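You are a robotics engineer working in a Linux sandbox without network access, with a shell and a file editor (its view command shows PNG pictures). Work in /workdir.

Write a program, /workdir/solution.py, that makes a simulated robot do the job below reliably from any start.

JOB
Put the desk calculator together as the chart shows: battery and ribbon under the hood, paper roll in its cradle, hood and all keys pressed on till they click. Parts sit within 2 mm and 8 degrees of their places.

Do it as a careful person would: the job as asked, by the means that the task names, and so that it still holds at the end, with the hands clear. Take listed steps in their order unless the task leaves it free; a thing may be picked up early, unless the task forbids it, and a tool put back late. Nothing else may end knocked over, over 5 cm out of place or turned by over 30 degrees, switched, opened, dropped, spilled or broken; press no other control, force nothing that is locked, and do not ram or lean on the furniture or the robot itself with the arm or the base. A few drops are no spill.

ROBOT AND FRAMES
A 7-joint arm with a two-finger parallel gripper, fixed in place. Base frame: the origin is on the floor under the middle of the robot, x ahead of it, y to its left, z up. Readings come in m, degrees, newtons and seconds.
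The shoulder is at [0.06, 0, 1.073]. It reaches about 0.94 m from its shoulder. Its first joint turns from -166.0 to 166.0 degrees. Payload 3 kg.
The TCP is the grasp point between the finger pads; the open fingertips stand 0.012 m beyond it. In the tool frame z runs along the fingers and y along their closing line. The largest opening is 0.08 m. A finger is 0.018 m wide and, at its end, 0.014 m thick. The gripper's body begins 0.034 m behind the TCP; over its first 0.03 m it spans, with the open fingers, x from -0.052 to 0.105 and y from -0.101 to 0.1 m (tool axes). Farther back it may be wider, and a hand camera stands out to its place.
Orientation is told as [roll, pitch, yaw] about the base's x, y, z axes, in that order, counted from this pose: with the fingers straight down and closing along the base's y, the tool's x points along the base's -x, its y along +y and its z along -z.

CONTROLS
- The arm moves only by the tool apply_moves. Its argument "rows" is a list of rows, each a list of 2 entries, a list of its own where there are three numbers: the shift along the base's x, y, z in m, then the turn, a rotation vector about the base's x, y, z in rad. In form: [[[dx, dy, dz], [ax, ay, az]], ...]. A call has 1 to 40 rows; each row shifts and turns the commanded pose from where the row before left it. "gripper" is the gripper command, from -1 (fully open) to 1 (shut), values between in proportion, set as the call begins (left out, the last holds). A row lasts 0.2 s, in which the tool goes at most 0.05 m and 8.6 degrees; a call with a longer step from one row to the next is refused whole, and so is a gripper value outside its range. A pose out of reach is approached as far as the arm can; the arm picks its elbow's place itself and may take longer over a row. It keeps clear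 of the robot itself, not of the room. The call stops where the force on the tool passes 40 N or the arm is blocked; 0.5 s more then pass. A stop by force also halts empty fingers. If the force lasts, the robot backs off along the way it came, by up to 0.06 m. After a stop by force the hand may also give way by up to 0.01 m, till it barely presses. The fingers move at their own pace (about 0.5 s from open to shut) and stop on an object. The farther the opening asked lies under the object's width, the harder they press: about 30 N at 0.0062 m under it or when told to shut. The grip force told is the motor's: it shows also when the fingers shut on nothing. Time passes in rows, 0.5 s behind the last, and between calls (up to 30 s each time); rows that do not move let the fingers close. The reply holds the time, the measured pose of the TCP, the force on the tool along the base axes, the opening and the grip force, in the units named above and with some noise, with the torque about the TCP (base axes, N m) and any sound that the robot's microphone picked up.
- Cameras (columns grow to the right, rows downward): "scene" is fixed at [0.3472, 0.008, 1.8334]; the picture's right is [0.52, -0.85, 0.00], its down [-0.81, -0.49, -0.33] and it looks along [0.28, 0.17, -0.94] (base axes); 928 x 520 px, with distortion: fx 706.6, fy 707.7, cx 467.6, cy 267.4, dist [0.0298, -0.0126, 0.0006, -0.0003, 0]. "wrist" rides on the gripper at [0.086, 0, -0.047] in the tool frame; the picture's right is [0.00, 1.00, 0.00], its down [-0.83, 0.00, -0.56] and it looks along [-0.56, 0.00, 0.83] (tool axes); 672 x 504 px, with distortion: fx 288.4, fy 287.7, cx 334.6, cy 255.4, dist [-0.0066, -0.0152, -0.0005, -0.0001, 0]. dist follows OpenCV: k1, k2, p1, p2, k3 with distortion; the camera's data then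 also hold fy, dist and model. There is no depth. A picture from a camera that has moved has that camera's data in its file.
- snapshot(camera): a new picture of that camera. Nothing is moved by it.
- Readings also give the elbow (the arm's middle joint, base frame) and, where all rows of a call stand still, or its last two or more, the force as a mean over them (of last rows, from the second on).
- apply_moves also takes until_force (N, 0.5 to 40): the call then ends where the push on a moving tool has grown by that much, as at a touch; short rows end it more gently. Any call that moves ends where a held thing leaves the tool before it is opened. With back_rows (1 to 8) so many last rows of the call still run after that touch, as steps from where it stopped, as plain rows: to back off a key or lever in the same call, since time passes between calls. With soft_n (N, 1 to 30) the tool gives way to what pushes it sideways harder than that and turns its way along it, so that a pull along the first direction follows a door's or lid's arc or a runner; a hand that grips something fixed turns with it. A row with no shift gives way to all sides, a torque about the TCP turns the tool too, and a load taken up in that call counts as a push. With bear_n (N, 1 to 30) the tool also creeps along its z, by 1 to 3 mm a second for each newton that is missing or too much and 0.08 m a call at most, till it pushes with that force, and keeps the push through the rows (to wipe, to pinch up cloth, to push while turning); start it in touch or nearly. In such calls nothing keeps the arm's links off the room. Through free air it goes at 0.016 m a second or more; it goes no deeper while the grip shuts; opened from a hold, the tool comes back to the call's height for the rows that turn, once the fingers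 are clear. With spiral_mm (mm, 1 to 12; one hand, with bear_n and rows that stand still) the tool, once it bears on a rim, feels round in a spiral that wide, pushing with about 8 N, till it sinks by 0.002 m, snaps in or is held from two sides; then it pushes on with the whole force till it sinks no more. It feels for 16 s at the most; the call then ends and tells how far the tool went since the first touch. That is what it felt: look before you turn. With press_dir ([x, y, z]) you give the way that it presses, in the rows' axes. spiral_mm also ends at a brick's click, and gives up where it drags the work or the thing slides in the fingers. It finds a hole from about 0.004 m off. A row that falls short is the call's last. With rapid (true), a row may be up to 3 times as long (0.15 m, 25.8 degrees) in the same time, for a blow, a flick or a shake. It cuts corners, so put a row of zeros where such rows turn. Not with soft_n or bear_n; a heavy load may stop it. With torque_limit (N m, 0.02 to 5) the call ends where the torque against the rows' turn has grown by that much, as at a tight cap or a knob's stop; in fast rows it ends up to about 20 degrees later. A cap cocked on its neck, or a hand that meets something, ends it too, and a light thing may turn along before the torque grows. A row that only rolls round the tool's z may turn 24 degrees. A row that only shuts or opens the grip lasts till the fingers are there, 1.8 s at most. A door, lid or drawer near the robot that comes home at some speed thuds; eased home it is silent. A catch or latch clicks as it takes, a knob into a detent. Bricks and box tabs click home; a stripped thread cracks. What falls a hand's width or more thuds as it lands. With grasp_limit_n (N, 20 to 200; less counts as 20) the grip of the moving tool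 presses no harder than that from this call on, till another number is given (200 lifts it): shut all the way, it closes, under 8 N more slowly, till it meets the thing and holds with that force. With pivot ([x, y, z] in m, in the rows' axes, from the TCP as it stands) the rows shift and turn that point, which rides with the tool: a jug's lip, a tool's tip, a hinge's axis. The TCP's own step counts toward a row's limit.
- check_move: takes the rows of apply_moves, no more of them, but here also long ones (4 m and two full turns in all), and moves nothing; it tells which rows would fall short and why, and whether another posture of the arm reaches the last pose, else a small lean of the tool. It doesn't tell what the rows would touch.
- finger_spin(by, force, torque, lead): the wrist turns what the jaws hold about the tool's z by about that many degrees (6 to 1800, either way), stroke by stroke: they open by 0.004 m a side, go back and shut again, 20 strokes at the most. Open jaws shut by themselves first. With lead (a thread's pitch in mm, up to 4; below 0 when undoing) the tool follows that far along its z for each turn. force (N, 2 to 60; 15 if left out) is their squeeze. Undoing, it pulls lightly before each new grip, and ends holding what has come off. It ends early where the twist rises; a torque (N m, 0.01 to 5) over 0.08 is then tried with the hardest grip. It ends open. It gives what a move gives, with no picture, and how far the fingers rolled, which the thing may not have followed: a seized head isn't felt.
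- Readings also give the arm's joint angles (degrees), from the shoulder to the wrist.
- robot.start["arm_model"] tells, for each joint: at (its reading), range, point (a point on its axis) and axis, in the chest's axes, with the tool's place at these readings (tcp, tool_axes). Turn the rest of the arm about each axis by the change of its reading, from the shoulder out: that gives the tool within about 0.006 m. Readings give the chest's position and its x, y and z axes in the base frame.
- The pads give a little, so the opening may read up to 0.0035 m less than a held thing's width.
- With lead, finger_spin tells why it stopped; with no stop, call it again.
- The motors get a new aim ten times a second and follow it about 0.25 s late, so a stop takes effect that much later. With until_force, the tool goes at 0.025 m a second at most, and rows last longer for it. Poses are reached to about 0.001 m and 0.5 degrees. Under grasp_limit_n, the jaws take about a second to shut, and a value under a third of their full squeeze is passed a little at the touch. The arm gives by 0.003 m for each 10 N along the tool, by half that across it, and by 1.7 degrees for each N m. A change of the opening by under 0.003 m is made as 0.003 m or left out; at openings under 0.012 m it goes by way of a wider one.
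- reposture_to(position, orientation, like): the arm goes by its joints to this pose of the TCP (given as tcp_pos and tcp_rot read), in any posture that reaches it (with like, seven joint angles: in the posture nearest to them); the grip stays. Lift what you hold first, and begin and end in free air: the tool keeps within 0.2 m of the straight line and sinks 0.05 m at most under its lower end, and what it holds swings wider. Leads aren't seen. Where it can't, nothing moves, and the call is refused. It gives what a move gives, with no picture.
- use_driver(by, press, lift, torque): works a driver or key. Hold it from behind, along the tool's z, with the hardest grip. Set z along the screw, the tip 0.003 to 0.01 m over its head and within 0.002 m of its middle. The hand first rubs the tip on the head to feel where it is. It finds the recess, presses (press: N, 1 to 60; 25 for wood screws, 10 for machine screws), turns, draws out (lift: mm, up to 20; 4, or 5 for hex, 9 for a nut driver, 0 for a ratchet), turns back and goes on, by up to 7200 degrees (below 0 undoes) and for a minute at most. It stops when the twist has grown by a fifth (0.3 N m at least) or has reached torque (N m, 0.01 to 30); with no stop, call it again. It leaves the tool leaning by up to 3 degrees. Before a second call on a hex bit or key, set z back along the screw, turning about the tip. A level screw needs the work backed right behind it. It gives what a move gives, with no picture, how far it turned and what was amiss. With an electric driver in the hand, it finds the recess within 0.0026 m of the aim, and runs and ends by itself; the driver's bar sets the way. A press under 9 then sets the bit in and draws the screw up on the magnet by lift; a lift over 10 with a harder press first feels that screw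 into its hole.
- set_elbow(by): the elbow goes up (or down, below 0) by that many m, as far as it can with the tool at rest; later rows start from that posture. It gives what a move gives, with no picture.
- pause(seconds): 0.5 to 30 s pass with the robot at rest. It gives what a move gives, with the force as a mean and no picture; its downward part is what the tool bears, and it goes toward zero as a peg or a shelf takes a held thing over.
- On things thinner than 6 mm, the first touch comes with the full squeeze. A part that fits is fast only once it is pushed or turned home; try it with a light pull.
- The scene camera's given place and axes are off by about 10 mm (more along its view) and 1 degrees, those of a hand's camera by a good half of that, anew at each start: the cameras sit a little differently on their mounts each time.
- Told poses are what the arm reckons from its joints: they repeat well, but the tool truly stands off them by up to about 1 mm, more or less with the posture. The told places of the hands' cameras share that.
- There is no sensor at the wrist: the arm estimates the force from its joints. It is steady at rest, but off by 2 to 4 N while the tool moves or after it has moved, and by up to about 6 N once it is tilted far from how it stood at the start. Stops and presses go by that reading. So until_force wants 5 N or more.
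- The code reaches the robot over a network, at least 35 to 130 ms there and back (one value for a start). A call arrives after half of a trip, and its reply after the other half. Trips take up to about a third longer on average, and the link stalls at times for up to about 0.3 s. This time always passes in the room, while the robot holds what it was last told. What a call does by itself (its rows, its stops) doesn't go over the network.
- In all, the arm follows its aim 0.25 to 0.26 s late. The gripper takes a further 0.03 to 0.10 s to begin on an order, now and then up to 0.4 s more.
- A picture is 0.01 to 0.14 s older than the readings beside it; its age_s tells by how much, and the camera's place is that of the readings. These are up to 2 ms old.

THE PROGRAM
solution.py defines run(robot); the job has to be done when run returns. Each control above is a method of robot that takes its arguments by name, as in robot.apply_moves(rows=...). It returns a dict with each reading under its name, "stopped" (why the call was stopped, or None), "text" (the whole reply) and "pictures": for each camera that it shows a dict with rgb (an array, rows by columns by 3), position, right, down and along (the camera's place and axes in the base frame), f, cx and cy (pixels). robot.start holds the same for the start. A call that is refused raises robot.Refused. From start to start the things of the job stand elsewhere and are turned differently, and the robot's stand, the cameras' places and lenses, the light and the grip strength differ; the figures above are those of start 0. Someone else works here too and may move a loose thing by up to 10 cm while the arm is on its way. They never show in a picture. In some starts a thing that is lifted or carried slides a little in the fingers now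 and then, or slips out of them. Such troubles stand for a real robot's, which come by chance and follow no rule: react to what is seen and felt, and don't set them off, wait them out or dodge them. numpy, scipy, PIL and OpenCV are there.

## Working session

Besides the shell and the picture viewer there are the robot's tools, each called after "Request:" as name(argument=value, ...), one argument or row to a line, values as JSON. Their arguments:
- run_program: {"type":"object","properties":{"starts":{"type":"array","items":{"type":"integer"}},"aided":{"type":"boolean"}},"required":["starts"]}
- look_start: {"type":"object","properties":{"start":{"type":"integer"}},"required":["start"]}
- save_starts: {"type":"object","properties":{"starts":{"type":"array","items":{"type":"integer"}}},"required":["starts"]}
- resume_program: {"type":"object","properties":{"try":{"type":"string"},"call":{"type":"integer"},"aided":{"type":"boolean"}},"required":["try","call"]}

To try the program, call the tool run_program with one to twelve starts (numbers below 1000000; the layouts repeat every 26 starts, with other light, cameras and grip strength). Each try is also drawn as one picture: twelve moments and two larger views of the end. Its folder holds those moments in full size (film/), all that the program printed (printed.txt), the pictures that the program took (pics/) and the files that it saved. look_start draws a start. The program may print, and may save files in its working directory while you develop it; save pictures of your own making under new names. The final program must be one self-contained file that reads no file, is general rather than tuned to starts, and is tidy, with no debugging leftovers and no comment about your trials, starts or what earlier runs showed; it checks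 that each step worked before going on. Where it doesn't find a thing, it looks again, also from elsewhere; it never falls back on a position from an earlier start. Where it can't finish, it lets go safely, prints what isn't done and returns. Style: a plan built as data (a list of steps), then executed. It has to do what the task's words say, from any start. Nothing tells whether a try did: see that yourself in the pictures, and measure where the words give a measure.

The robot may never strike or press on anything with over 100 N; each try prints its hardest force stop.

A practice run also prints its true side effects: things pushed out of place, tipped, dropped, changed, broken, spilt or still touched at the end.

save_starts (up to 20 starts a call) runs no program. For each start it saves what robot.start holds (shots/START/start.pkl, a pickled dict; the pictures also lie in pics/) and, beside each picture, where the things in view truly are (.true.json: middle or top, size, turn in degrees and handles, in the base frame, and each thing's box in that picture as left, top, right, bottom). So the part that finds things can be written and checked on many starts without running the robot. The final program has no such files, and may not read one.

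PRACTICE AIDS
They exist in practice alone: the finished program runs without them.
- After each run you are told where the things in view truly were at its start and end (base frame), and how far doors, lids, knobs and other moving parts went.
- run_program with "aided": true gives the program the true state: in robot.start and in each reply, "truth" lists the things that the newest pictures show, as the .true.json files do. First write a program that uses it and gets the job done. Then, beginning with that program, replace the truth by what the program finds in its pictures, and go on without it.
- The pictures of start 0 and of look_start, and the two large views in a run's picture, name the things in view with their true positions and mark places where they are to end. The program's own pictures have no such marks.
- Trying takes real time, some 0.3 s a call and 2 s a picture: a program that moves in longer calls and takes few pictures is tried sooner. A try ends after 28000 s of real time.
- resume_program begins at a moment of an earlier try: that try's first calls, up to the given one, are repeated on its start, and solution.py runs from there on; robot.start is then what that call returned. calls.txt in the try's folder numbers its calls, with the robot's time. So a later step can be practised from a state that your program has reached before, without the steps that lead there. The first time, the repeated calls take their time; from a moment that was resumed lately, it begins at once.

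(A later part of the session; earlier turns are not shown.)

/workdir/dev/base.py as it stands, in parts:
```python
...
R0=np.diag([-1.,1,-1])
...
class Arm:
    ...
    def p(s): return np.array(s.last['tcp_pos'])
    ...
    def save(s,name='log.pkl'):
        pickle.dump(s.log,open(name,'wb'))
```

```bash
cd /workdir; ls runs/004_start9 runs/004_start9/pics | head -40 | tr '\n' ' '; head -c 3500 runs/004_start9/printed.txt; head -8 runs/004_start9/calls.txt | cut -c1-200
```

```text
runs/004_start9: calls.txt film film.png log.pkl pics printed.txt solution.py  runs/004_start9/pics: 000_scene.json 000_scene.png 000_wrist.json 000_wrist.png 002_wrist.json 002_wrist.png 004_wrist.json 004_wrist.png 006_wrist.json 006_wrist.png 009_wrist.json 009_wrist.png 011_wrist.json 011_wrist.png 013_wrist.json 013_wrist.png 015_wrist.json 015_wrist.png 018_wrist.json 018_wrist.png 020_wrist.json 020_wrist.png 022_wrist.json 022_wrist.png 025_wrist.json 025_wrist.png 027_wrist.json 027_wrist.png 029_wrist.json 029_wrist.png /workdir/runs/004_start9 ['.link', 'solution.py', 'printed.txt', 'pics'] 3.13.15 (main, Aug  5 2026, 12:25:43) [GCC 15.3.0] True
['desk calculator', 'block battery', 'ribbon cassette', 'calculator paper roll', 'seven keycap', 'eight keycap', 'nine keycap', 'clear keycap', 'four keycap', 'five keycap', 'six keycap', 'subtotal keycap', 'one keycap', 'two keycap', 'three keycap', 'add keycap']
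time_s: 1.9
tcp_pos: [0.4385, 0.283, 1.0793]
tcp_rot: [0.0, 0.1, 45.2]
force: [-1.1, 2.0, -0.9]
moment: [-0.08, -0.31, -0.15]
width: 0.0799
grip_force: 0.0
joint angles: [27.1, -13.3, 9.2, 132.0, 2.3, 61.2, -10.2]
elbow: [0.06, 0.0151, 1.3991]
joints allow a turn about the tool's z of: [130.0, -200.0]
chest position: [-0.0, 0.0, 1.0729]
chest axes: [[1.0, 0.0001, 0.0], [-0.0001, 1.0, 0.0001], [0.0, -0.0001, 1.0]]
dict_keys(['stopped', 'text', 'time_s', 'tcp_pos', 'tcp_rot', 'force', 'moment', 'width', 'grip_force', 'joint angles', 'elbow', "joints allow a turn about the tool's z of", 'chest position', 'chest axes', 'truth', 'pictures']) dict_keys([])
taken
dict_keys(['stopped', 'text', 'taken', 'truth', 'pictures'])
[{'name': 'desk calculator', 'centre': [0.474, 0.318, 0.813], 'size': [0.21, 0.205, 0.066], 'yaw': -45.0, 'tilt': 0, 'foot_top_z': [0.78, 0.846]}, {'name': 'block battery', 'centre': [0.596, 0.031, 0.789], 'size': [0.026, 0.048, 0.018], 'yaw': 141.0, 'tilt': 0, 'foot_top_z': [0.78, 0.797]}, {'name': 'ribbon cassette', 'centre': [0.661, 0.161, 0.789], 'size': [0.03, 0.044, 0.018], 'yaw': -111.0, 'tilt': 0, 'foot_top_z': [0.78, 0.798]}, {'name': 'calculator paper roll', 'centre': [0.296, 0.421, 0.802], 'size': [0.057, 0.045, 0.045], 'yaw': 26.0, 'tilt': 0, 'foot_top_z': [0.78, 0.825]}, {'name': 'seven keycap', 'centre': [0.437, 0.501, 0.787], 'size': [0.019, 0.019, 0.014], 'yaw': -107.0, 'tilt': 0, 'foot_top_z': [0.78, 0.794]}, {'name': 'eight keycap', 'centre': [0.608, 0.212, 0.787], 'size': [0.019, 0.019, 0.014], 'yaw': 84.0, 'tilt': 0, 'foot_top_z': [0.78, 0.794]}, {'name': 'nine keycap', 'centre': [0.378, 0.416, 0.787], 'size': [0.019, 0.019, 0.014], 'yaw': -1.0, 'tilt': 0, 'foot_top_z': [0.78, 0.794]}, {'name': 'clear keycap', 'centre': [0.401, 0.527, 0.787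], 'size': [0.019, 0.019, 0.014], 'yaw': 109.0, 'tilt': 0, 'foot_top_z': [0.78, 0.794]}, {'name': 'four keycap', 'centre': [0.538, 0.181, 0.787], 'size': [0.019, 0.019, 0.014], 'yaw': 90.0, 'tilt': 0, 'foot_top_z': [0.78, 0.794]}, {'name': 'five keycap', 'centre': [0.222, 0.468, 0.787], 'size': [0.019, 0.019, 0.014], 'yaw': 152.0, 'tilt': 0, 'foot_top_z': [0.78, 0.794]}, {'name': 'six keycap', 'centre': [0.639, -0.007, 0.787], 'size': [0.019, 0.019, 0.014], 'yaw': 89.0, 'tilt': 0, 'foot_top_z': [0.78, 0.794]}, {'name': 'subtotal keycap', 'centre': [0.597, 0.112, 0.787], 'size': [0.019, 0.019, 0.014], 'yaw': -75.0, 'tilt': 0, 'foot_top_z': [0.78, 0.794]}, {'name': 'one keycap', 'centre': [0.244, 0.549, 0.787], 'size': [0.019, 0.019, 0.014], 'yaw': -165.0, 'tilt': 0, 'foot_top_z': [0.78, 0.794]}, {'name': 'two keycap', 'centre': [0.638, 0.081, 0.787], 'size': [0.019, 0.019, 0.014], 'yaw': -155.0, 'tilt': 0, 'foot_top_z': [0.78, 0.794]}, {'name': 'three keycap', 'centre': [0.305, 0.345, 0.787], 'size': [0.019, 0.019, 0.014], 'yaw': 84.0, 'tilt': 0, 'foot_top_z': [0.78, 0.794]}, {'name': 'add keycap', 'centre': [0.351, 0.5, 0.787], 'size': [0.019, 0.047, 0.014], 'yaw': 155.0, 'tilt': 0, 'foot_top_z': [0.78, 0.794]}]
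 3.1 [0.453, 0.2964, 0.98] [0.0, 0.1, 45.0] F [-0.7, 1.5, 0.4] M [-0.1, 1 1.9 s apply_moves
2 2.0 s snapshot
3 3.1 s apply_moves
4 3.2 s snapshot
5 4.3 s apply_moves
6 4.4 s snapshot
7 5.3 s apply_moves
8 5.4 s snapshot
```

```bash
cd /workdir; cat > dev/mont.py <<'E'
import sys,pickle,numpy as np,cv2
def mont(ims,cols,path,scale=1.0):
    ims=[cv2.resize(i,None,fx=scale,fy=scale,interpolation=cv2.INTER_AREA if scale<1 else cv2.INTER_CUBIC) for i in ims]
    h=max(i.shape[0] for i in ims);w=max(i.shape[1] for i in ims)
    rows=(len(ims)+cols-1)//cols
    M=np.zeros((rows*h,cols*w,3),np.uint8)
    for k,i in enumerate(ims):
        if i.ndim==2: i=np.dstack([i]*3)
        M[k//cols*h:k//cols*h+i.shape[0],k%cols*w:k%cols*w+i.shape[1]]=np.clip(i,0,255)
    cv2.imwrite(path,M[...,::-1])
E
python3 -c "
import sys; sys.path.insert(0,'dev')
from mont import *
L=pickle.load(open('runs/004_start9/log.pkl','rb'))
ims=[r['pictures']['wrist']['rgb'] for t,r in L if 'wrist' in r['pictures']]
print(len(ims)); print({k:v for k,v in L[3][1]['pictures']['wrist'].items() if k!='rgb'})
mont([ims[i] for i in (2,3,4,5,9,16)],3,'/tmp/a.png')
"
```

```text
28
{'position': array([0.3493, 0.2514, 0.9081]), 'right': array([-0.7067,  0.7076, -0.0018]), 'down': array([0.5845, 0.5852, 0.5621]), 'along': array([ 0.3988,  0.3963, -0.827 ]), 'f': 288.4, 'cx': 334.6, 'cy': 255.4, 'fy': 287.7, 'dist': array([-0.0066, -0.0152, -0.0005, -0.0001,  0.    ]), 'model': 'radial', 'age_s': 0.034}
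```

View /tmp/a.png

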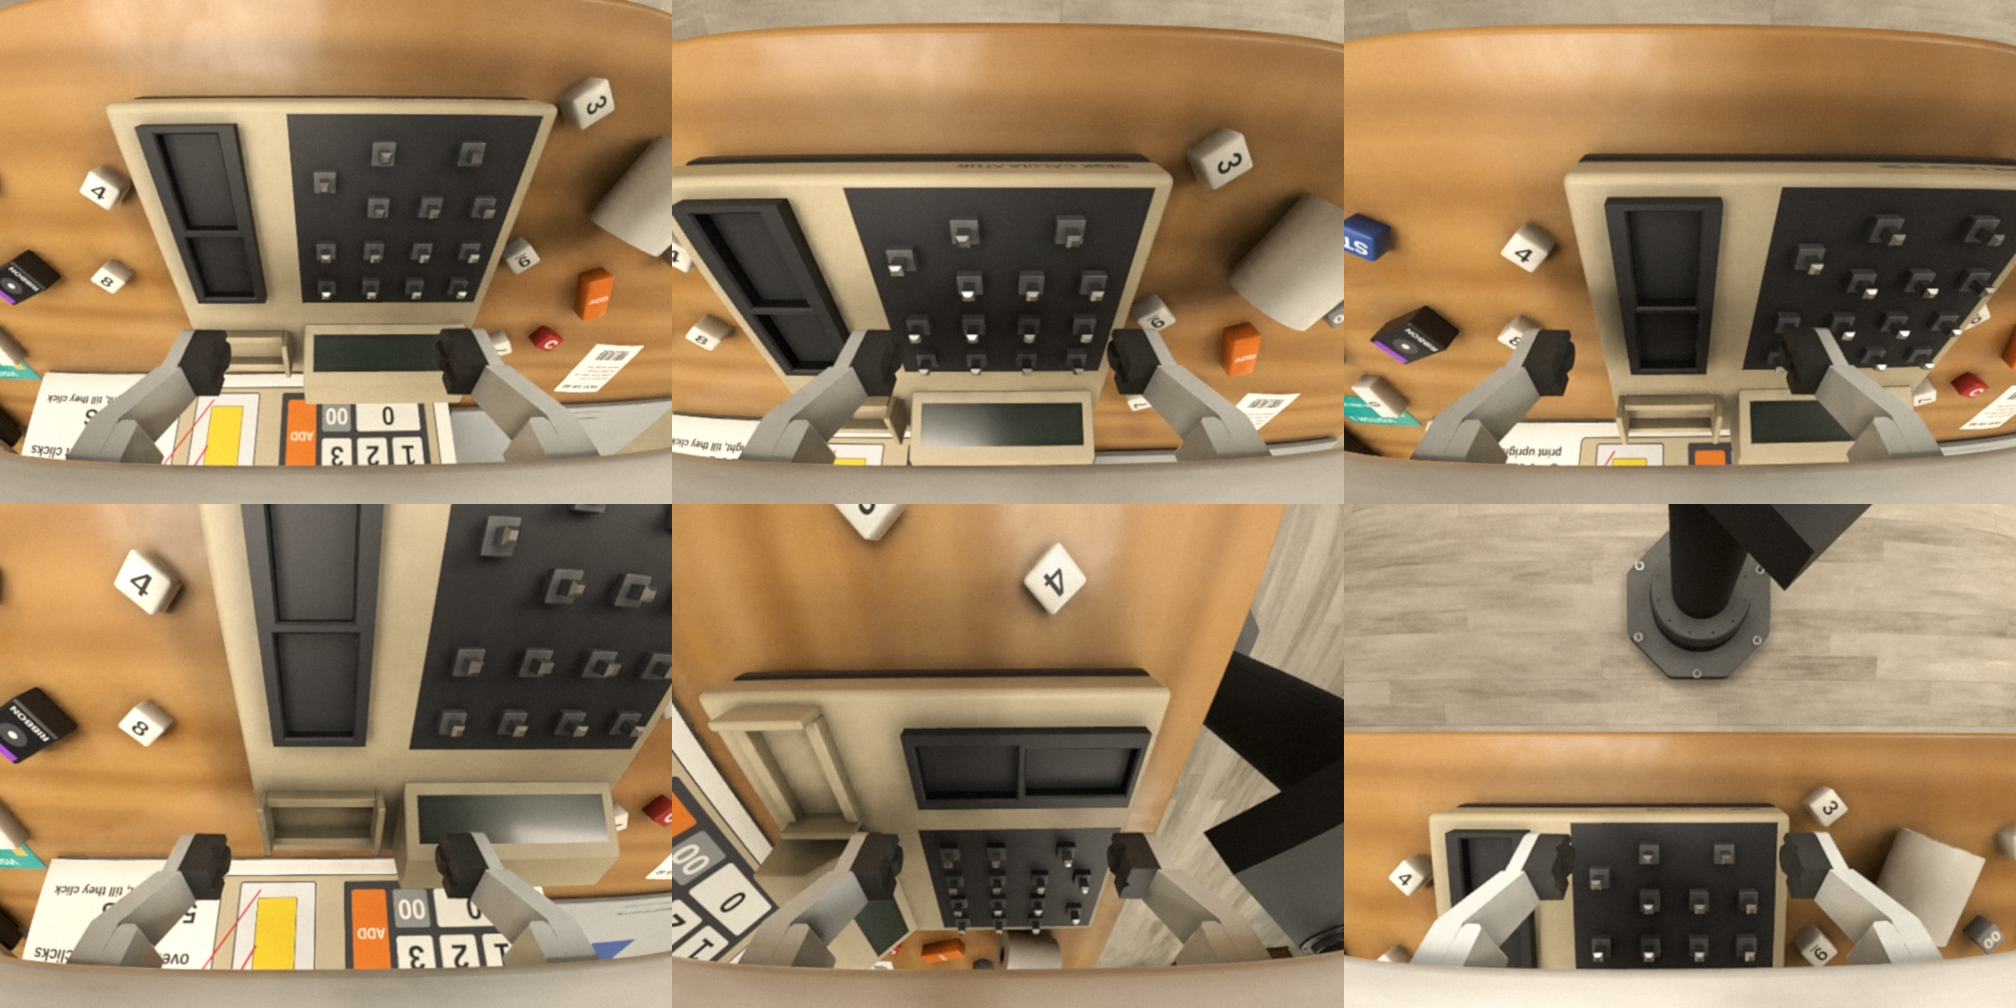

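```bash
cd /workdir; cat > dev/sfm.py <<'E'
import sys,pickle,numpy as np,cv2
from scipy.optimize import least_squares
from scipy.spatial.transform import Rotation as Rot
class Cam:
    def __init__(s,p,corr=None):
        s.img=p['rgb']; s.K=np.array([[p['f'],0,p['cx']],[0,p['fy'],p['cy']],[0,0,1]]); s.d=np.array(p['dist'],float)
        R=np.array([p['right'],p['down'],p['along']]).T; U,_,V=np.linalg.svd(R); s.R0=U@V; s.t0=np.array(p['position'],float)
        s.set(np.zeros(6) if corr is None else corr)
    def set(s,c):
        s.R=s.R0@Rot.from_rotvec(c[3:]).as_matrix(); s.t=s.t0+s.R0@c[:3]
    def proj(s,X):
        X=np.asarray(X,float); Y=(X-s.t)@s.R; x=Y[...,0]/Y[...,2]; y=Y[...,1]/Y[...,2]; r=x*x+y*y
        k1,k2,p1,p2,k3=s.d; g=1+r*(k1+r*(k2+r*k3))
        u=x*g+2*p1*x*y+p2*(r+2*x*x); v=y*g+p1*(r+2*y*y)+2*p2*x*y
        return np.stack([u*s.K[0,0]+s.K[0,2],v*s.K[1,1]+s.K[1,2]],-1)
    def norm(s,uv):
        return cv2.undistortPointsIter(np.asarray(uv,float).reshape(-1,1,2),s.K,s.d,None,None,(3,30,1e-9)).reshape(-1,2)
    def rays(s,uv):
        n=s.norm(uv); d=np.c_[n,np.ones(len(n))]@s.R.T; return d/np.linalg.norm(d,axis=1)[:,None]
    def rect(s,O,ex,ey,xr,yr,res):
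        xs=np.arange(xr[0],xr[1],res); ys=np.arange(yr[1],yr[0],-res)
        X=O+xs[None,:,None]*ex+ys[:,None,None]*ey
        uv=s.proj(X).astype(np.float32)
        Y=(X-s.t)@s.R
        bad=(Y[...,2]<=0)|(np.hypot(Y[...,0],Y[...,1])>1.65*Y[...,2]); uv[bad]=-9
        return cv2.remap(s.img,uv[...,0],uv[...,1],cv2.INTER_CUBIC)
def mount(cams):
    sift=cv2.SIFT_create(contrastThreshold=0.02)
    F=[]
    for c in cams:
        m=np.full(c.img.shape[:2],255,np.uint8); m[440:]=0; m[320:,50:240]=0; m[320:,425:600]=0
        F.append(sift.detectAndCompute(cv2.cvtColor(c.img,cv2.COLOR_RGB2GRAY),m))
    M=[]
    bf=cv2.BFMatcher()
    for i in range(len(cams)):
        for j in range(i):
            if np.linalg.norm(cams[i].t-cams[j].t)<0.02: continue
            mm=[a for a,b in bf.knnMatch(F[i][1],F[j][1],k=2) if a.distance<0.7*b.distance]
            if len(mm)<5: continue
            M.append((i,j,cams[i].norm([F[i][0][a.queryIdx].pt for a in mm]),cams[j].norm([F[j][0][a.trainIdx].pt for a in mm])))
    def res(c):
        for k in cams:k.set(c)
        o=[]
        for i,j,a,b in M:
            A=np.c_[a,np.ones(len(a))]@cams[i].R.T;B=np.c_[b,np.ones(len(b))]@cams[j].R.T
            t=cams[j].t-cams[i].t
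            e=np.cross(t,A); f=np.cross(t,B)
            o.append((e*B).sum(1)/np.sqrt(((e@cams[j].R)[:,:2]**2).sum(1)+((f@cams[i].R)[:,:2]**2).sum(1))*288)
        return np.concatenate(o)
    c=np.zeros(6)
    for sc in (5,2,0.7):
        r=least_squares(res,c,loss='cauchy',f_scale=sc,x_scale=0.01); c=r.x
        e=np.abs(res(c)); print(np.round(c[:3]*1e3,2),np.round(np.degrees(c[3:]),3),len(e),np.median(e),(e<1).mean())
    return c
if __name__=='__main__':
    L=pickle.load(open(sys.argv[1],'rb'))
    cams=[Cam(r['pictures']['wrist']) for t,r in L if 'wrist' in r['pictures']]
    c=mount(cams); np.save(sys.argv[1]+'.npy',c)
E
time python3 dev/sfm.py runs/004_start9/log.pkl
```

```text
[ -0.97   4.45 -12.36] [-0.621  0.544  0.074] 11653 5.4045612454020615 0.4040161331845877
[ -0.75   4.24 -12.29] [-0.655  0.55   0.093] 11653 5.372564612560669 0.40693383678022826
[ -0.7    4.08 -12.25] [-0.677  0.56   0.101] 11653 5.399633028575276 0.4073629108384107
real	0m5.411s
user	0m8.195s
sys	0m0.276s
```

```bash
cd /workdir; cat > dev/g1.py <<'E'
import sys; sys.path.insert(0,'dev')
from sfm import *; from mont import mont
L=pickle.load(open('runs/004_start9/log.pkl','rb')); corr=np.load('runs/004_start9/log.pkl.npy')
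cams=[Cam(r['pictures']['wrist'],corr) for t,r in L if 'wrist' in r['pictures']]
C=Rot.from_euler('z',-45,degrees=True).as_matrix(); O=np.array([0.474,0.318,0.78])
if __name__=='__main__':
    # plane sweep: height of best agreement for some regions
    def sweep(xr,yr,ids,hs):
        out=[]
        for h in hs:
            I=np.array([cams[i].rect(O+[0,0,h],C[:,0],C[:,1],xr,yr,0.0005).astype(float).mean(2) for i in ids])
            I=(I-I.mean((1,2),keepdims=True))/I.std((1,2),keepdims=True)
            out.append(I.var(0).mean())
        return hs[int(np.argmin(out))],min(out)
    print(sweep((-0.01,0.03),(-0.105,-0.085),[1,2,3,4,7,8,10,11,12,14],np.arange(0.015,0.04,0.00025)))
    for h in (0.028,):
        mont([cams[i].rect(O+[0,0,h],C[:,0],C[:,1],(-0.12,0.12),(-0.12,0.12),0.0004) for i in (1,2,5,6,8,12)],3,'/tmp/a.png')
E
python3 dev/g1.py
```

```text
(np.float64(0.03625000000000002), np.float64(0.04759033232966052))
```

View /tmp/a.png

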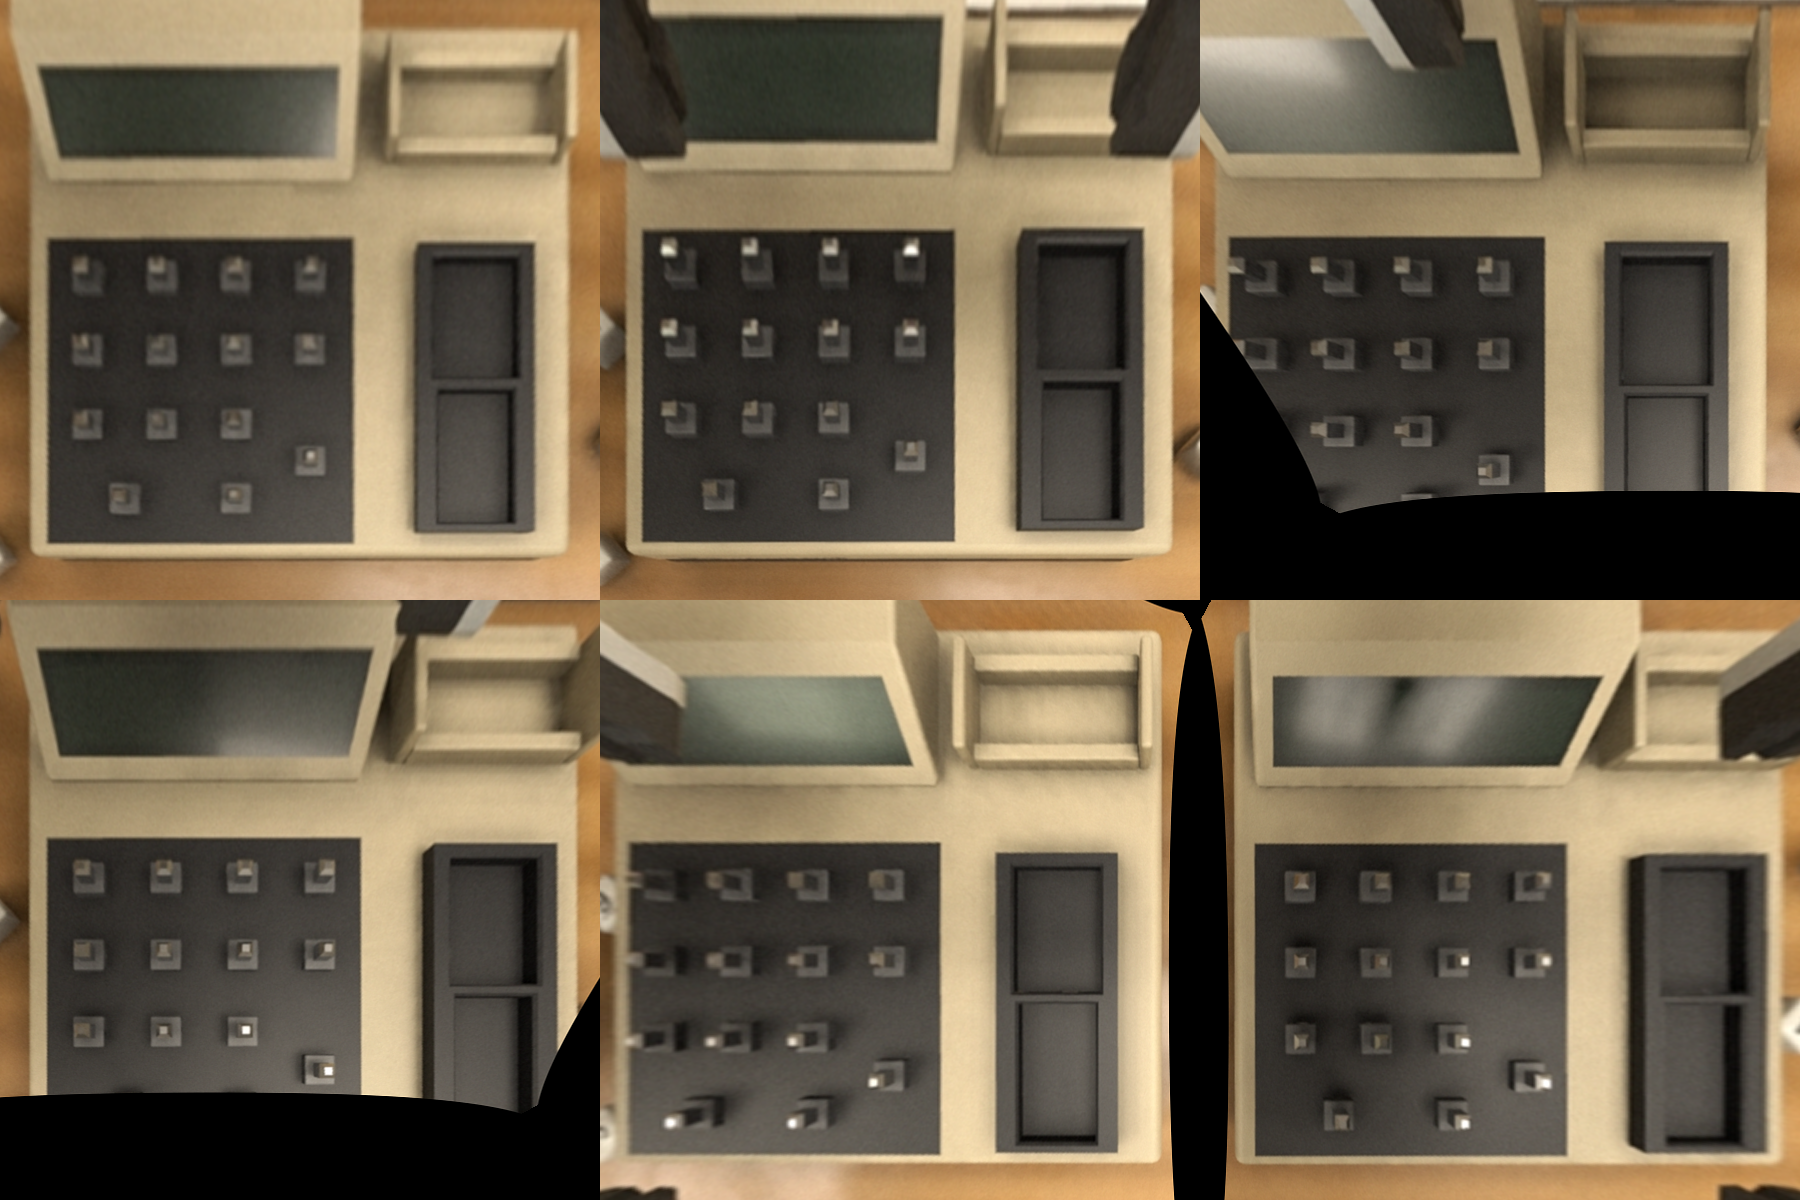

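```bash
cd /workdir; cat > dev/g2.py <<'E'
import sys; sys.path.insert(0,'dev')
from g1 import *
from scipy.ndimage import map_coordinates
def free(uv):
    u,v=uv[...,0],uv[...,1]
    return (u>8)&(u<664)&(v>8)&(v<440)&~((v>318)&(((u>50)&(u<242))|((u>425)&(u<610))))
def find(cam,g,A,B,pol,rng,n=30):
    X=A+(B-A)*np.linspace(.08,.92,n)[:,None]
    uv=cam.proj(X); t=cam.proj(X+(B-A)*1e-3)-uv; t/=np.linalg.norm(t,axis=1)[:,None]; nr=np.c_[-t[:,1],t[:,0]]
    s=np.arange(-rng-1,rng+1.01,0.25)
    pr=0
    for k in (-1.5,0,1.5):
        Q=uv[:,None]+nr[:,None]*s[None,:,None]+k*t[:,None]
        pr=pr+map_coordinates(g,[Q[...,1],Q[...,0]],order=1)/3
    d=(pr[:,8:]-pr[:,:-8]); d=d*pol if pol else np.abs(d); ss=s[4:-4]
    k=np.clip(d.argmax(1),1,d.shape[1]-2); i=np.arange(n)
    a,b,c=d[i,k-1],d[i,k],d[i,k+1]; o=ss[k]+0.25*np.clip((a-c)/(2*(a-2*b+c)-1e-9),-1,1)
    Y=(X-cam.t)@cam.R
    ok=free(uv)&(Y[:,2]>0)&(np.hypot(Y[:,0],Y[:,1])<1.5*Y[:,2])
    return X,uv+nr*o[:,None],nr,b,ok
G=[c.img.astype(float).mean(2) for c in cams]
def W(p,P): return O+np.asarray(P)@Rot.from_euler('z',-45+p[11],degrees=True).as_matrix().T
def edges(p):
    x0,x1,y0,y1,h=p[6:11]
    c=W(p,[(x0,y0,h),(x1,y0,h),(x1,y1,h),(x0,y1,h)])
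    return [(c[i],c[(i+1)%4]) for i in range(4)]
p=np.r_[corr,-0.097,0.021,-0.097,0.021,0.036,0]
for rng in (12,6,3,2):
    for c in cams:c.set(p[:6])
    obs=[]
    for i in range(19):
        for e,(A,B) in enumerate(edges(p)):
            X,uv,nr,b,ok=find(cams[i],G[i],A,B,1,rng); ok&=b>25
            if ok.sum()>3: obs.append((i,e,np.linspace(.08,.92,30)[ok],uv[ok],nr[ok]))
    def res(p):
        for c in cams:c.set(p[:6])
        E=edges(p)
        return np.concatenate([((cams[i].proj(E[e][0]+(E[e][1]-E[e][0])*t[:,None])-uv)*nr).sum(1) for i,e,t,uv,nr in obs])
    r=least_squares(res,p,loss='soft_l1',f_scale=0.5,x_scale=0.01);p=r.x
    print(np.round(p[:3]*1e3,2),np.round(np.degrees(p[3:6]),3),np.round(p[6:11]*1e3,2),p[11],len(r.fun),np.median(np.abs(r.fun)))
k=0;out={}
for i,e,t,uv,nr in obs:
    out.setdefault(i,[]).append(f'{e}:{np.median(r.fun[k:k+len(t)]):.2f}');k+=len(t)
for i in out: print(i,out[i])
np.save('runs/004_start9/log.pkl.npy',p[:6]); np.save('dev/p9.npy',p)
E
python3 dev/g2.py
```

```text
[ -0.54   3.84 -12.43] [-0.79   0.585  0.134] [-97.83  20.18 -97.99  19.96  36.69] -0.01257128658042019 1849 0.16999623555141585
[ -0.55   3.84 -12.42] [-0.786  0.587  0.136] [-97.83  20.19 -98.    19.97  36.68] -0.014525630741546471 1864 0.1735275504886627
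[ -0.55   3.86 -12.43] [-0.782  0.587  0.135] [-97.83  20.19 -98.    19.96  36.69] -0.013595046038841893 1861 0.1741483967721763
[ -0.54   3.86 -12.43] [-0.782  0.585  0.134] [-97.83  20.19 -97.99  19.96  36.7 ] -0.013168537921786327 1861 0.17589742946209
0 ['0:0.06', '1:0.17', '2:0.35', '3:0.35']
1 ['0:-0.16', '1:-0.03', '2:0.44', '3:0.16']
2 ['0:0.09', '1:-0.09', '2:-0.02', '3:0.15']
3 ['0:0.16', '1:-0.36', '2:-0.29', '3:-0.14']
4 ['0:-0.28', '1:-0.13', '3:-0.21']
5 ['1:-0.22', '2:-0.07', '3:-0.20']
6 ['1:0.46', '2:0.03', '3:-0.32']
7 ['0:0.21', '1:-0.02', '2:-0.08', '3:0.01']
8 ['0:0.09', '1:0.10', '2:-0.06', '3:-0.21']
9 ['0:0.02', '1:-0.29', '2:-0.09', '3:0.07']
10 ['0:-0.54', '1:0.40', '2:0.05', '3:-0.35']
11 ['0:-0.34', '1:-0.24', '2:-0.02', '3:0.10']
12 ['0:0.07', '1:0.05', '2:0.15', '3:0.21']
13 ['0:0.08', '1:-0.22', '2:-0.39', '3:-0.08']
14 ['0:0.22', '1:0.07', '2:-0.12', '3:-0.01']
15 ['0:-0.02', '1:0.17', '2:0.07', '3:0.07']
16 ['0:-0.02']
17 ['0:0.02', '1:-0.03']
18 ['0:0.08', '1:0.15', '2:0.45', '3:0.07']
```

```bash
cd /workdir; cat > dev/g3.py <<'E'
import sys; sys.path.insert(0,'dev')
from g1 import *
from scipy.ndimage import map_coordinates
src=open('dev/g2.py').read(); exec(src[src.index('def free'):src.index('def W(')])
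O=O+C@np.array([0.00018,0,0])
def W(P): return O+np.asarray(P)@C.T
def sweep2(xr,yr,ids,hs,res=0.0004):
    out=[]
    for h in hs:
        I=np.array([cams[i].rect(O+[0,0,h],C[:,0],C[:,1],xr,yr,res).astype(float).mean(2) for i in ids])
        I=(I-I.mean((1,2),keepdims=True))/I.std((1,2),keepdims=True)
        out.append(I.var(0).mean())
    return hs[int(np.argmin(out))],min(out)
def grid(im,xr,yr,res,step=0.01):
    im=im.copy()
    for x in np.arange(np.ceil(xr[0]/step)*step,xr[1],step):
        u=int(round((x-xr[0])/res)); cv2.line(im,(u,0),(u,8),(0,255,0)); cv2.putText(im,f'{x*1e3:.0f}',(u-8,20),0,0.35,(0,255,0))
    for y in np.arange(np.ceil(yr[0]/step)*step,yr[1],step):
        v=int(round((yr[1]-y)/res)); cv2.line(im,(0,v),(8,v),(0,255,0)); cv2.putText(im,f'{y*1e3:.0f}',(10,v+3),0,0.35,(0,255,0))
    return im
if __name__=='__main__':
    for i,c in enumerate(cams[:19]): print(i,np.round((c.t-O)@C*1e3))
    def gam(i): return (255*(i/255.)**0.6).astype(np.uint8)
    ims=[]
    # vertical sections
    for i,Oo,ex,xr in [(3,(0,-0.025,0),0,(-0.1,0.02)),(4,(0,-0.081,0),0,(-0.1,0.02)),(9,(0.003,0,0),1,(-0.1,0.02)),(13,(-0.025,0,0),1,(-0.1,0.02))]:
        ims.append(grid(gam(cams[i].rect(W(Oo),C[:,ex],np.array([0,0,1.]),xr,(0.025,0.06),0.00013)),xr,(0.025,0.06),0.00013,0.005))
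    mont(ims,2,'/tmp/a.png')
E
python3 dev/g3.py
```

```text
0 [  -0. -139.  360.]
1 [   0. -120.  261.]
2 [  -0. -120.  180.]
3 [ -41. -139.  141.]
4 [  61. -139.  141.]
5 [ 59. -60. 160.]
6 [-42. -59. 170.]
7 [ 64. -94. 180.]
8 [ 88. -29. 180.]
9 [149. -30. 150.]
10 [  -1. -119.  180.]
11 [-64. -93. 181.]
12 [-91. -31. 180.]
13 [-130.  -51.  150.]
14 [  -1. -119.  201.]
15 [  -1. -118.  296.]
16 [ -40. -147.  197.]
17 [  60. -148.  197.]
18 [ 59. -67. 227.]
```

View /tmp/a.png

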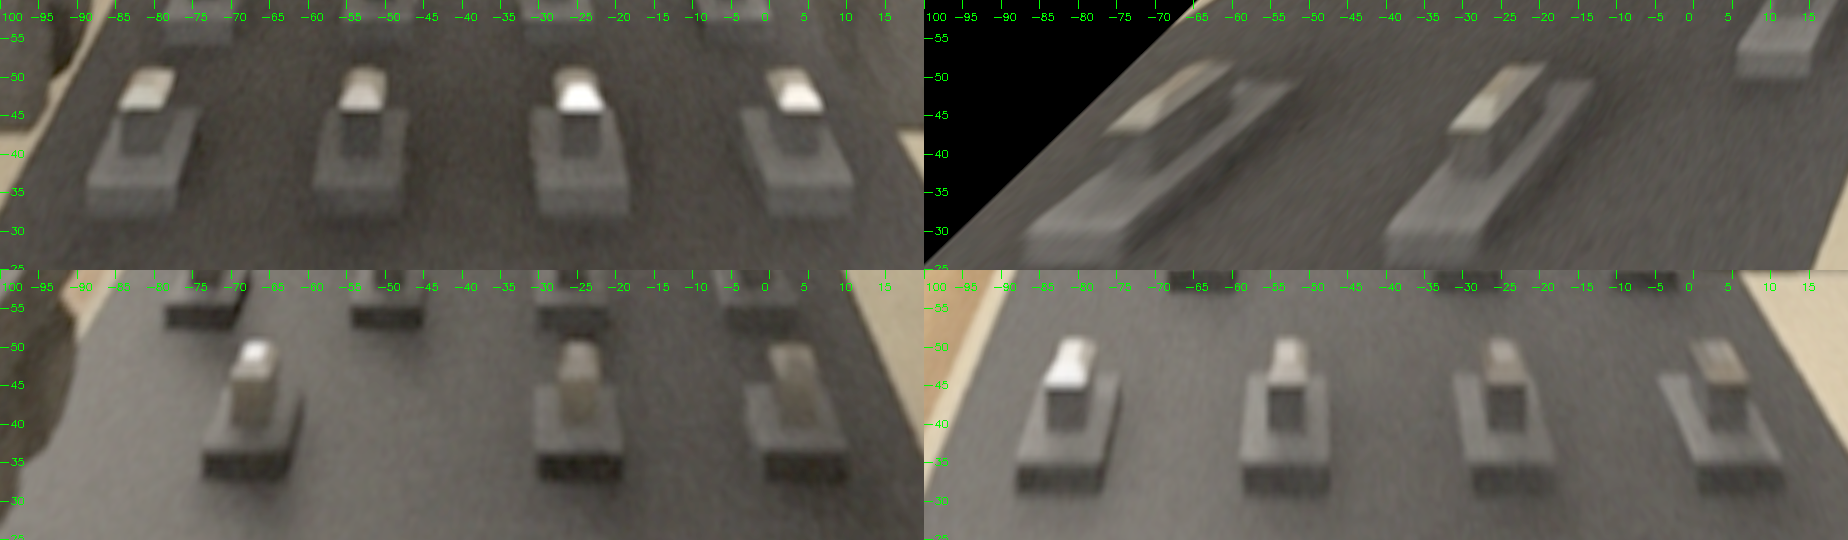

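```bash
cd /workdir; cat > dev/g4.py <<'E'
import sys; sys.path.insert(0,'dev')
from g3 import *
def fitline(name,axis,span,a0,z0,ids,pol=0,rngs=(4,2,1.5),minb=6):
    # a line along axis (0=x,1=y); unknown other coordinate and height
    def ends(p):
        if axis==0: return W((span[0],p[0],p[1])),W((span[1],p[0],p[1]))
        return W((p[0],span[0],p[1])),W((p[0],span[1],p[1]))
    p=np.array([a0,z0])
    for rng in rngs:
        obs=[]
        for i in ids:
            A,B=ends(p); X,uv,nr,b,ok=find(cams[i],G[i],A,B,pol,rng); ok&=b>minb
            if ok.sum()>3: obs.append((i,np.linspace(.08,.92,30)[ok],uv[ok],nr[ok]))
        def res(p):
            A,B=ends(p)
            return np.concatenate([((cams[i].proj(A+(B-A)*t[:,None])-uv)*nr).sum(1) for i,t,uv,nr in obs])
        r=least_squares(res,p,loss='cauchy',f_scale=0.4,x_scale=0.01);p=r.x
    print(name,np.round(p*1e3,2),len(r.fun),round(np.median(np.abs(r.fun)),2))
def gam(i): return (255*(i/255.)**0.55).astype(np.uint8)
if __name__=='__main__':
    ims=[]
    xr=(0.035,0.11);yr=(-0.105,0.105)
    for i,h in [(5,0.044),(8,0.044),(4,0.044),(9,0.044),(18,0.044),(12,0.044)]:
        ims.append(grid(gam(cams[i].rect(W((0,0,h)),C[:,0],C[:,1],xr,yr,0.00024)),xr,yr,0.00024))
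    mont(ims,6,'/tmp/a.png')
E
python3 dev/g4.py
```

```text
(no output)
```

View /tmp/a.png

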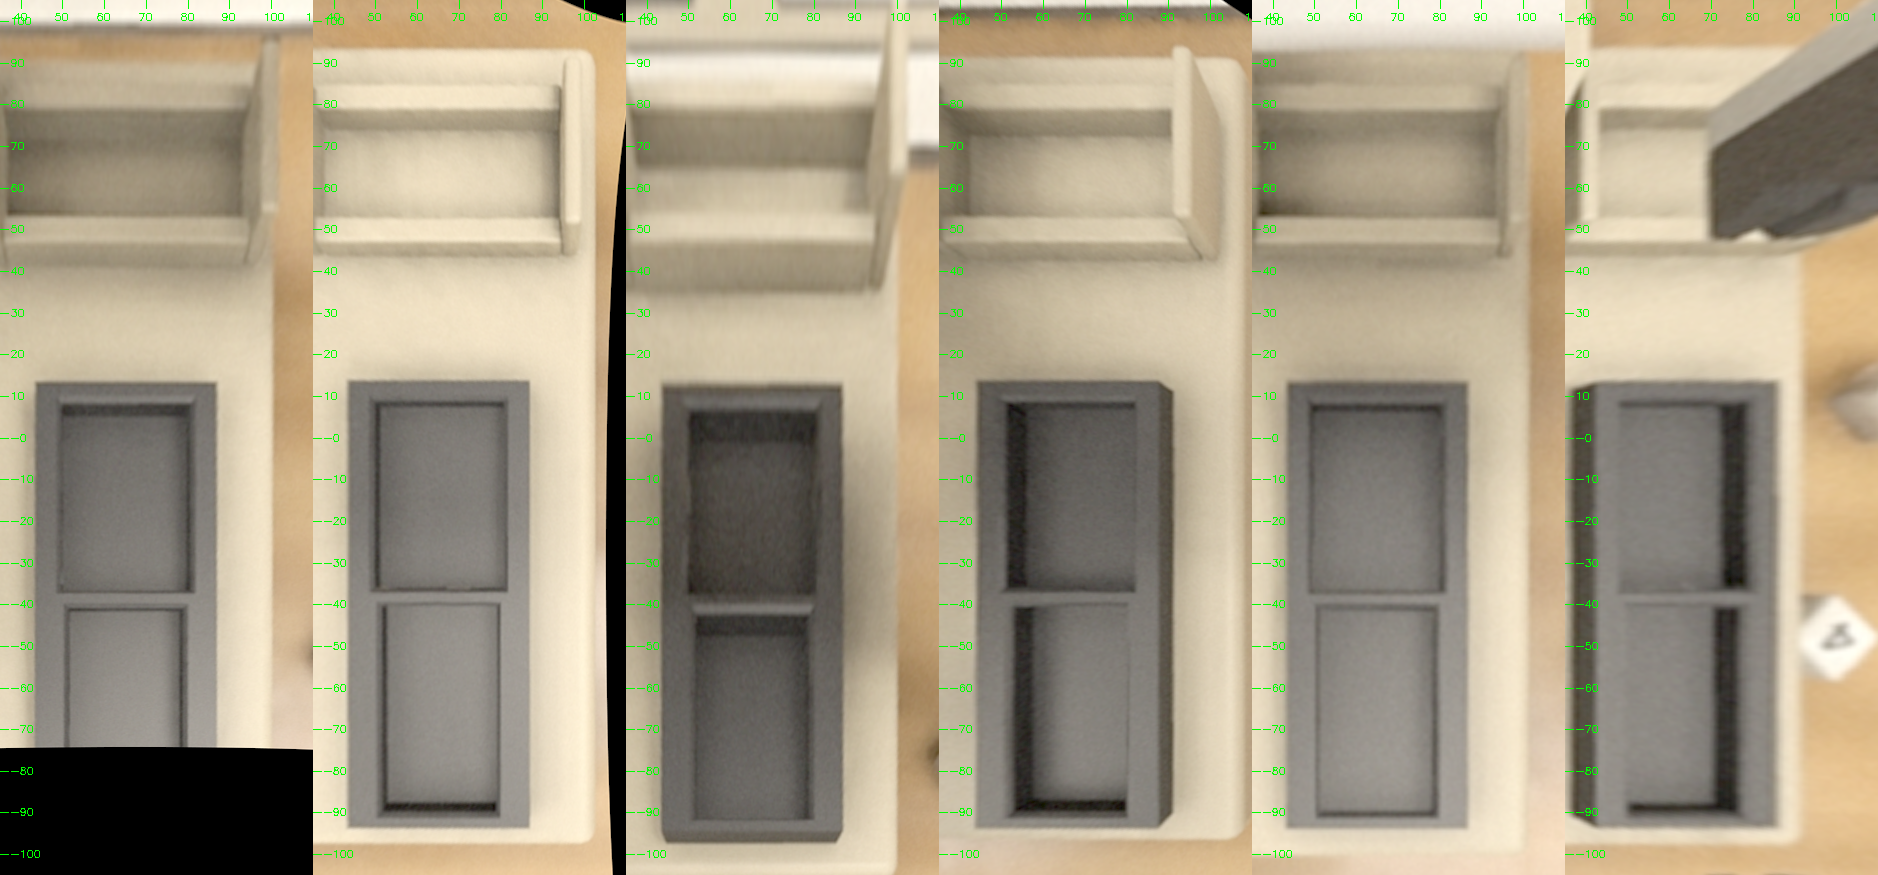

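```bash
cd /workdir; cat > dev/g5.py <<'E'
import sys; sys.path.insert(0,'dev')
from g4 import *
fitline('bay far',0,(0.046,0.084),0.0135,0.044,[1,2,4,5,6,7,8,9,10,12,14,18])
fitline('bay right',1,(-0.09,0.01),0.0867,0.044,[1,2,3,4,5,6,10,11,12,14,18])
fitline('bay left',1,(-0.09,0.01),0.0435,0.044,[4,5,7,8,9,18])
fitline('bay near',0,(0.046,0.084),-0.0935,0.044,[8,9,12,13,18])
fitline('ribbon far',0,(0.053,0.077),0.0075,0.0425,[1,2,4,5,7,10,14,18],pol=-1,rngs=(2,1.5))
fitline('ribbon far',0,(0.053,0.077),0.0075,0.0425,[1,2,4,5,7,10,14,18],pol=1,rngs=(2,1.5))
fitline('ribbon near',0,(0.053,0.077),-0.037,0.044,[1,2,4,5,7,10,14,18],pol=1,rngs=(2,1.5))
fitline('ribbon near',0,(0.053,0.077),-0.037,0.044,[1,2,4,5,7,10,14,18],pol=-1,rngs=(2,1.5))
fitline('batt far',0,(0.053,0.077),-0.041,0.0425,[1,2,4,5,7,10,14,18],pol=1,rngs=(2,1.5))
fitline('batt far',0,(0.053,0.077),-0.041,0.0425,[1,2,4,5,7,10,14,18],pol=-1,rngs=(2,1.5))
fitline('batt near',0,(0.053,0.077),-0.0905,0.0425,[8,9,12,18],rngs=(2,1.5))
fitline('rail far inner',0,(0.04,0.09),0.079,0.044,[1,2,4,5,7,8,9,18],rngs=(2,1.5))
fitline('rail near inner',0,(0.04,0.09),0.053,0.044,[1,2,4,5,7,8,9,18],rngs=(2,1.5))
fitline('rail near outer',0,(0.04,0.09),0.047,0.044,[1,2,4,5,7,8,9,18],rngs=(2,1.5))
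fitline('body left',1,(-0.08,0.02),-0.105,0.034,[1,2,3,6,8,10,14],rngs=(4,2,1.5))
fitline('body right',1,(-0.08,0.02),0.105,0.034,[1,2,4,5,12,10,14],rngs=(4,2,1.5))
fitline('glass low',0,(-0.08,0.0),0.051,0.041,[1,2,3,5,6,8,10,12,14,15],rngs=(8,4,2,1.5),minb=20)
fitline('glass top',0,(-0.08,0.0),0.066,0.060,[1,2,3,5,6,8,10,12,14,15],rngs=(8,4,2,1.5),minb=20)
mont([cams[i].img for i in (19,20,21,23,25,26)],3,'/tmp/a.png')
E
python3 dev/g5.py
```

```text
bay far [14.07 43.23] 360 0.07
bay right [87.04 43.53] 301 0.21
bay left [43.09 43.29] 176 0.18
bay near [-93.67  44.17] 136 0.05
ribbon far [ 9.07 42.63] 240 0.13
ribbon far [ 8.75 37.69] 210 0.15
ribbon near [-37.41  43.7 ] 240 0.2
ribbon near [-36.54  44.8 ] 95 0.29
batt far [-40.71  37.64] 210 0.3
batt far [-40.45  42.21] 240 0.15
batt near [-91.58  40.48] 120 0.43
rail far inner [78.55 44.48] 198 0.08
rail near inner [52.07 44.95] 225 0.19
rail near outer [46.8  44.28] 224 0.19
body left [-105.34   35.13] 197 0.15
body right [103.48  34.81] 202 0.19
glass low [45.28 43.29] 276 0.17
glass top [64.34 60.45] 211 0.1
```

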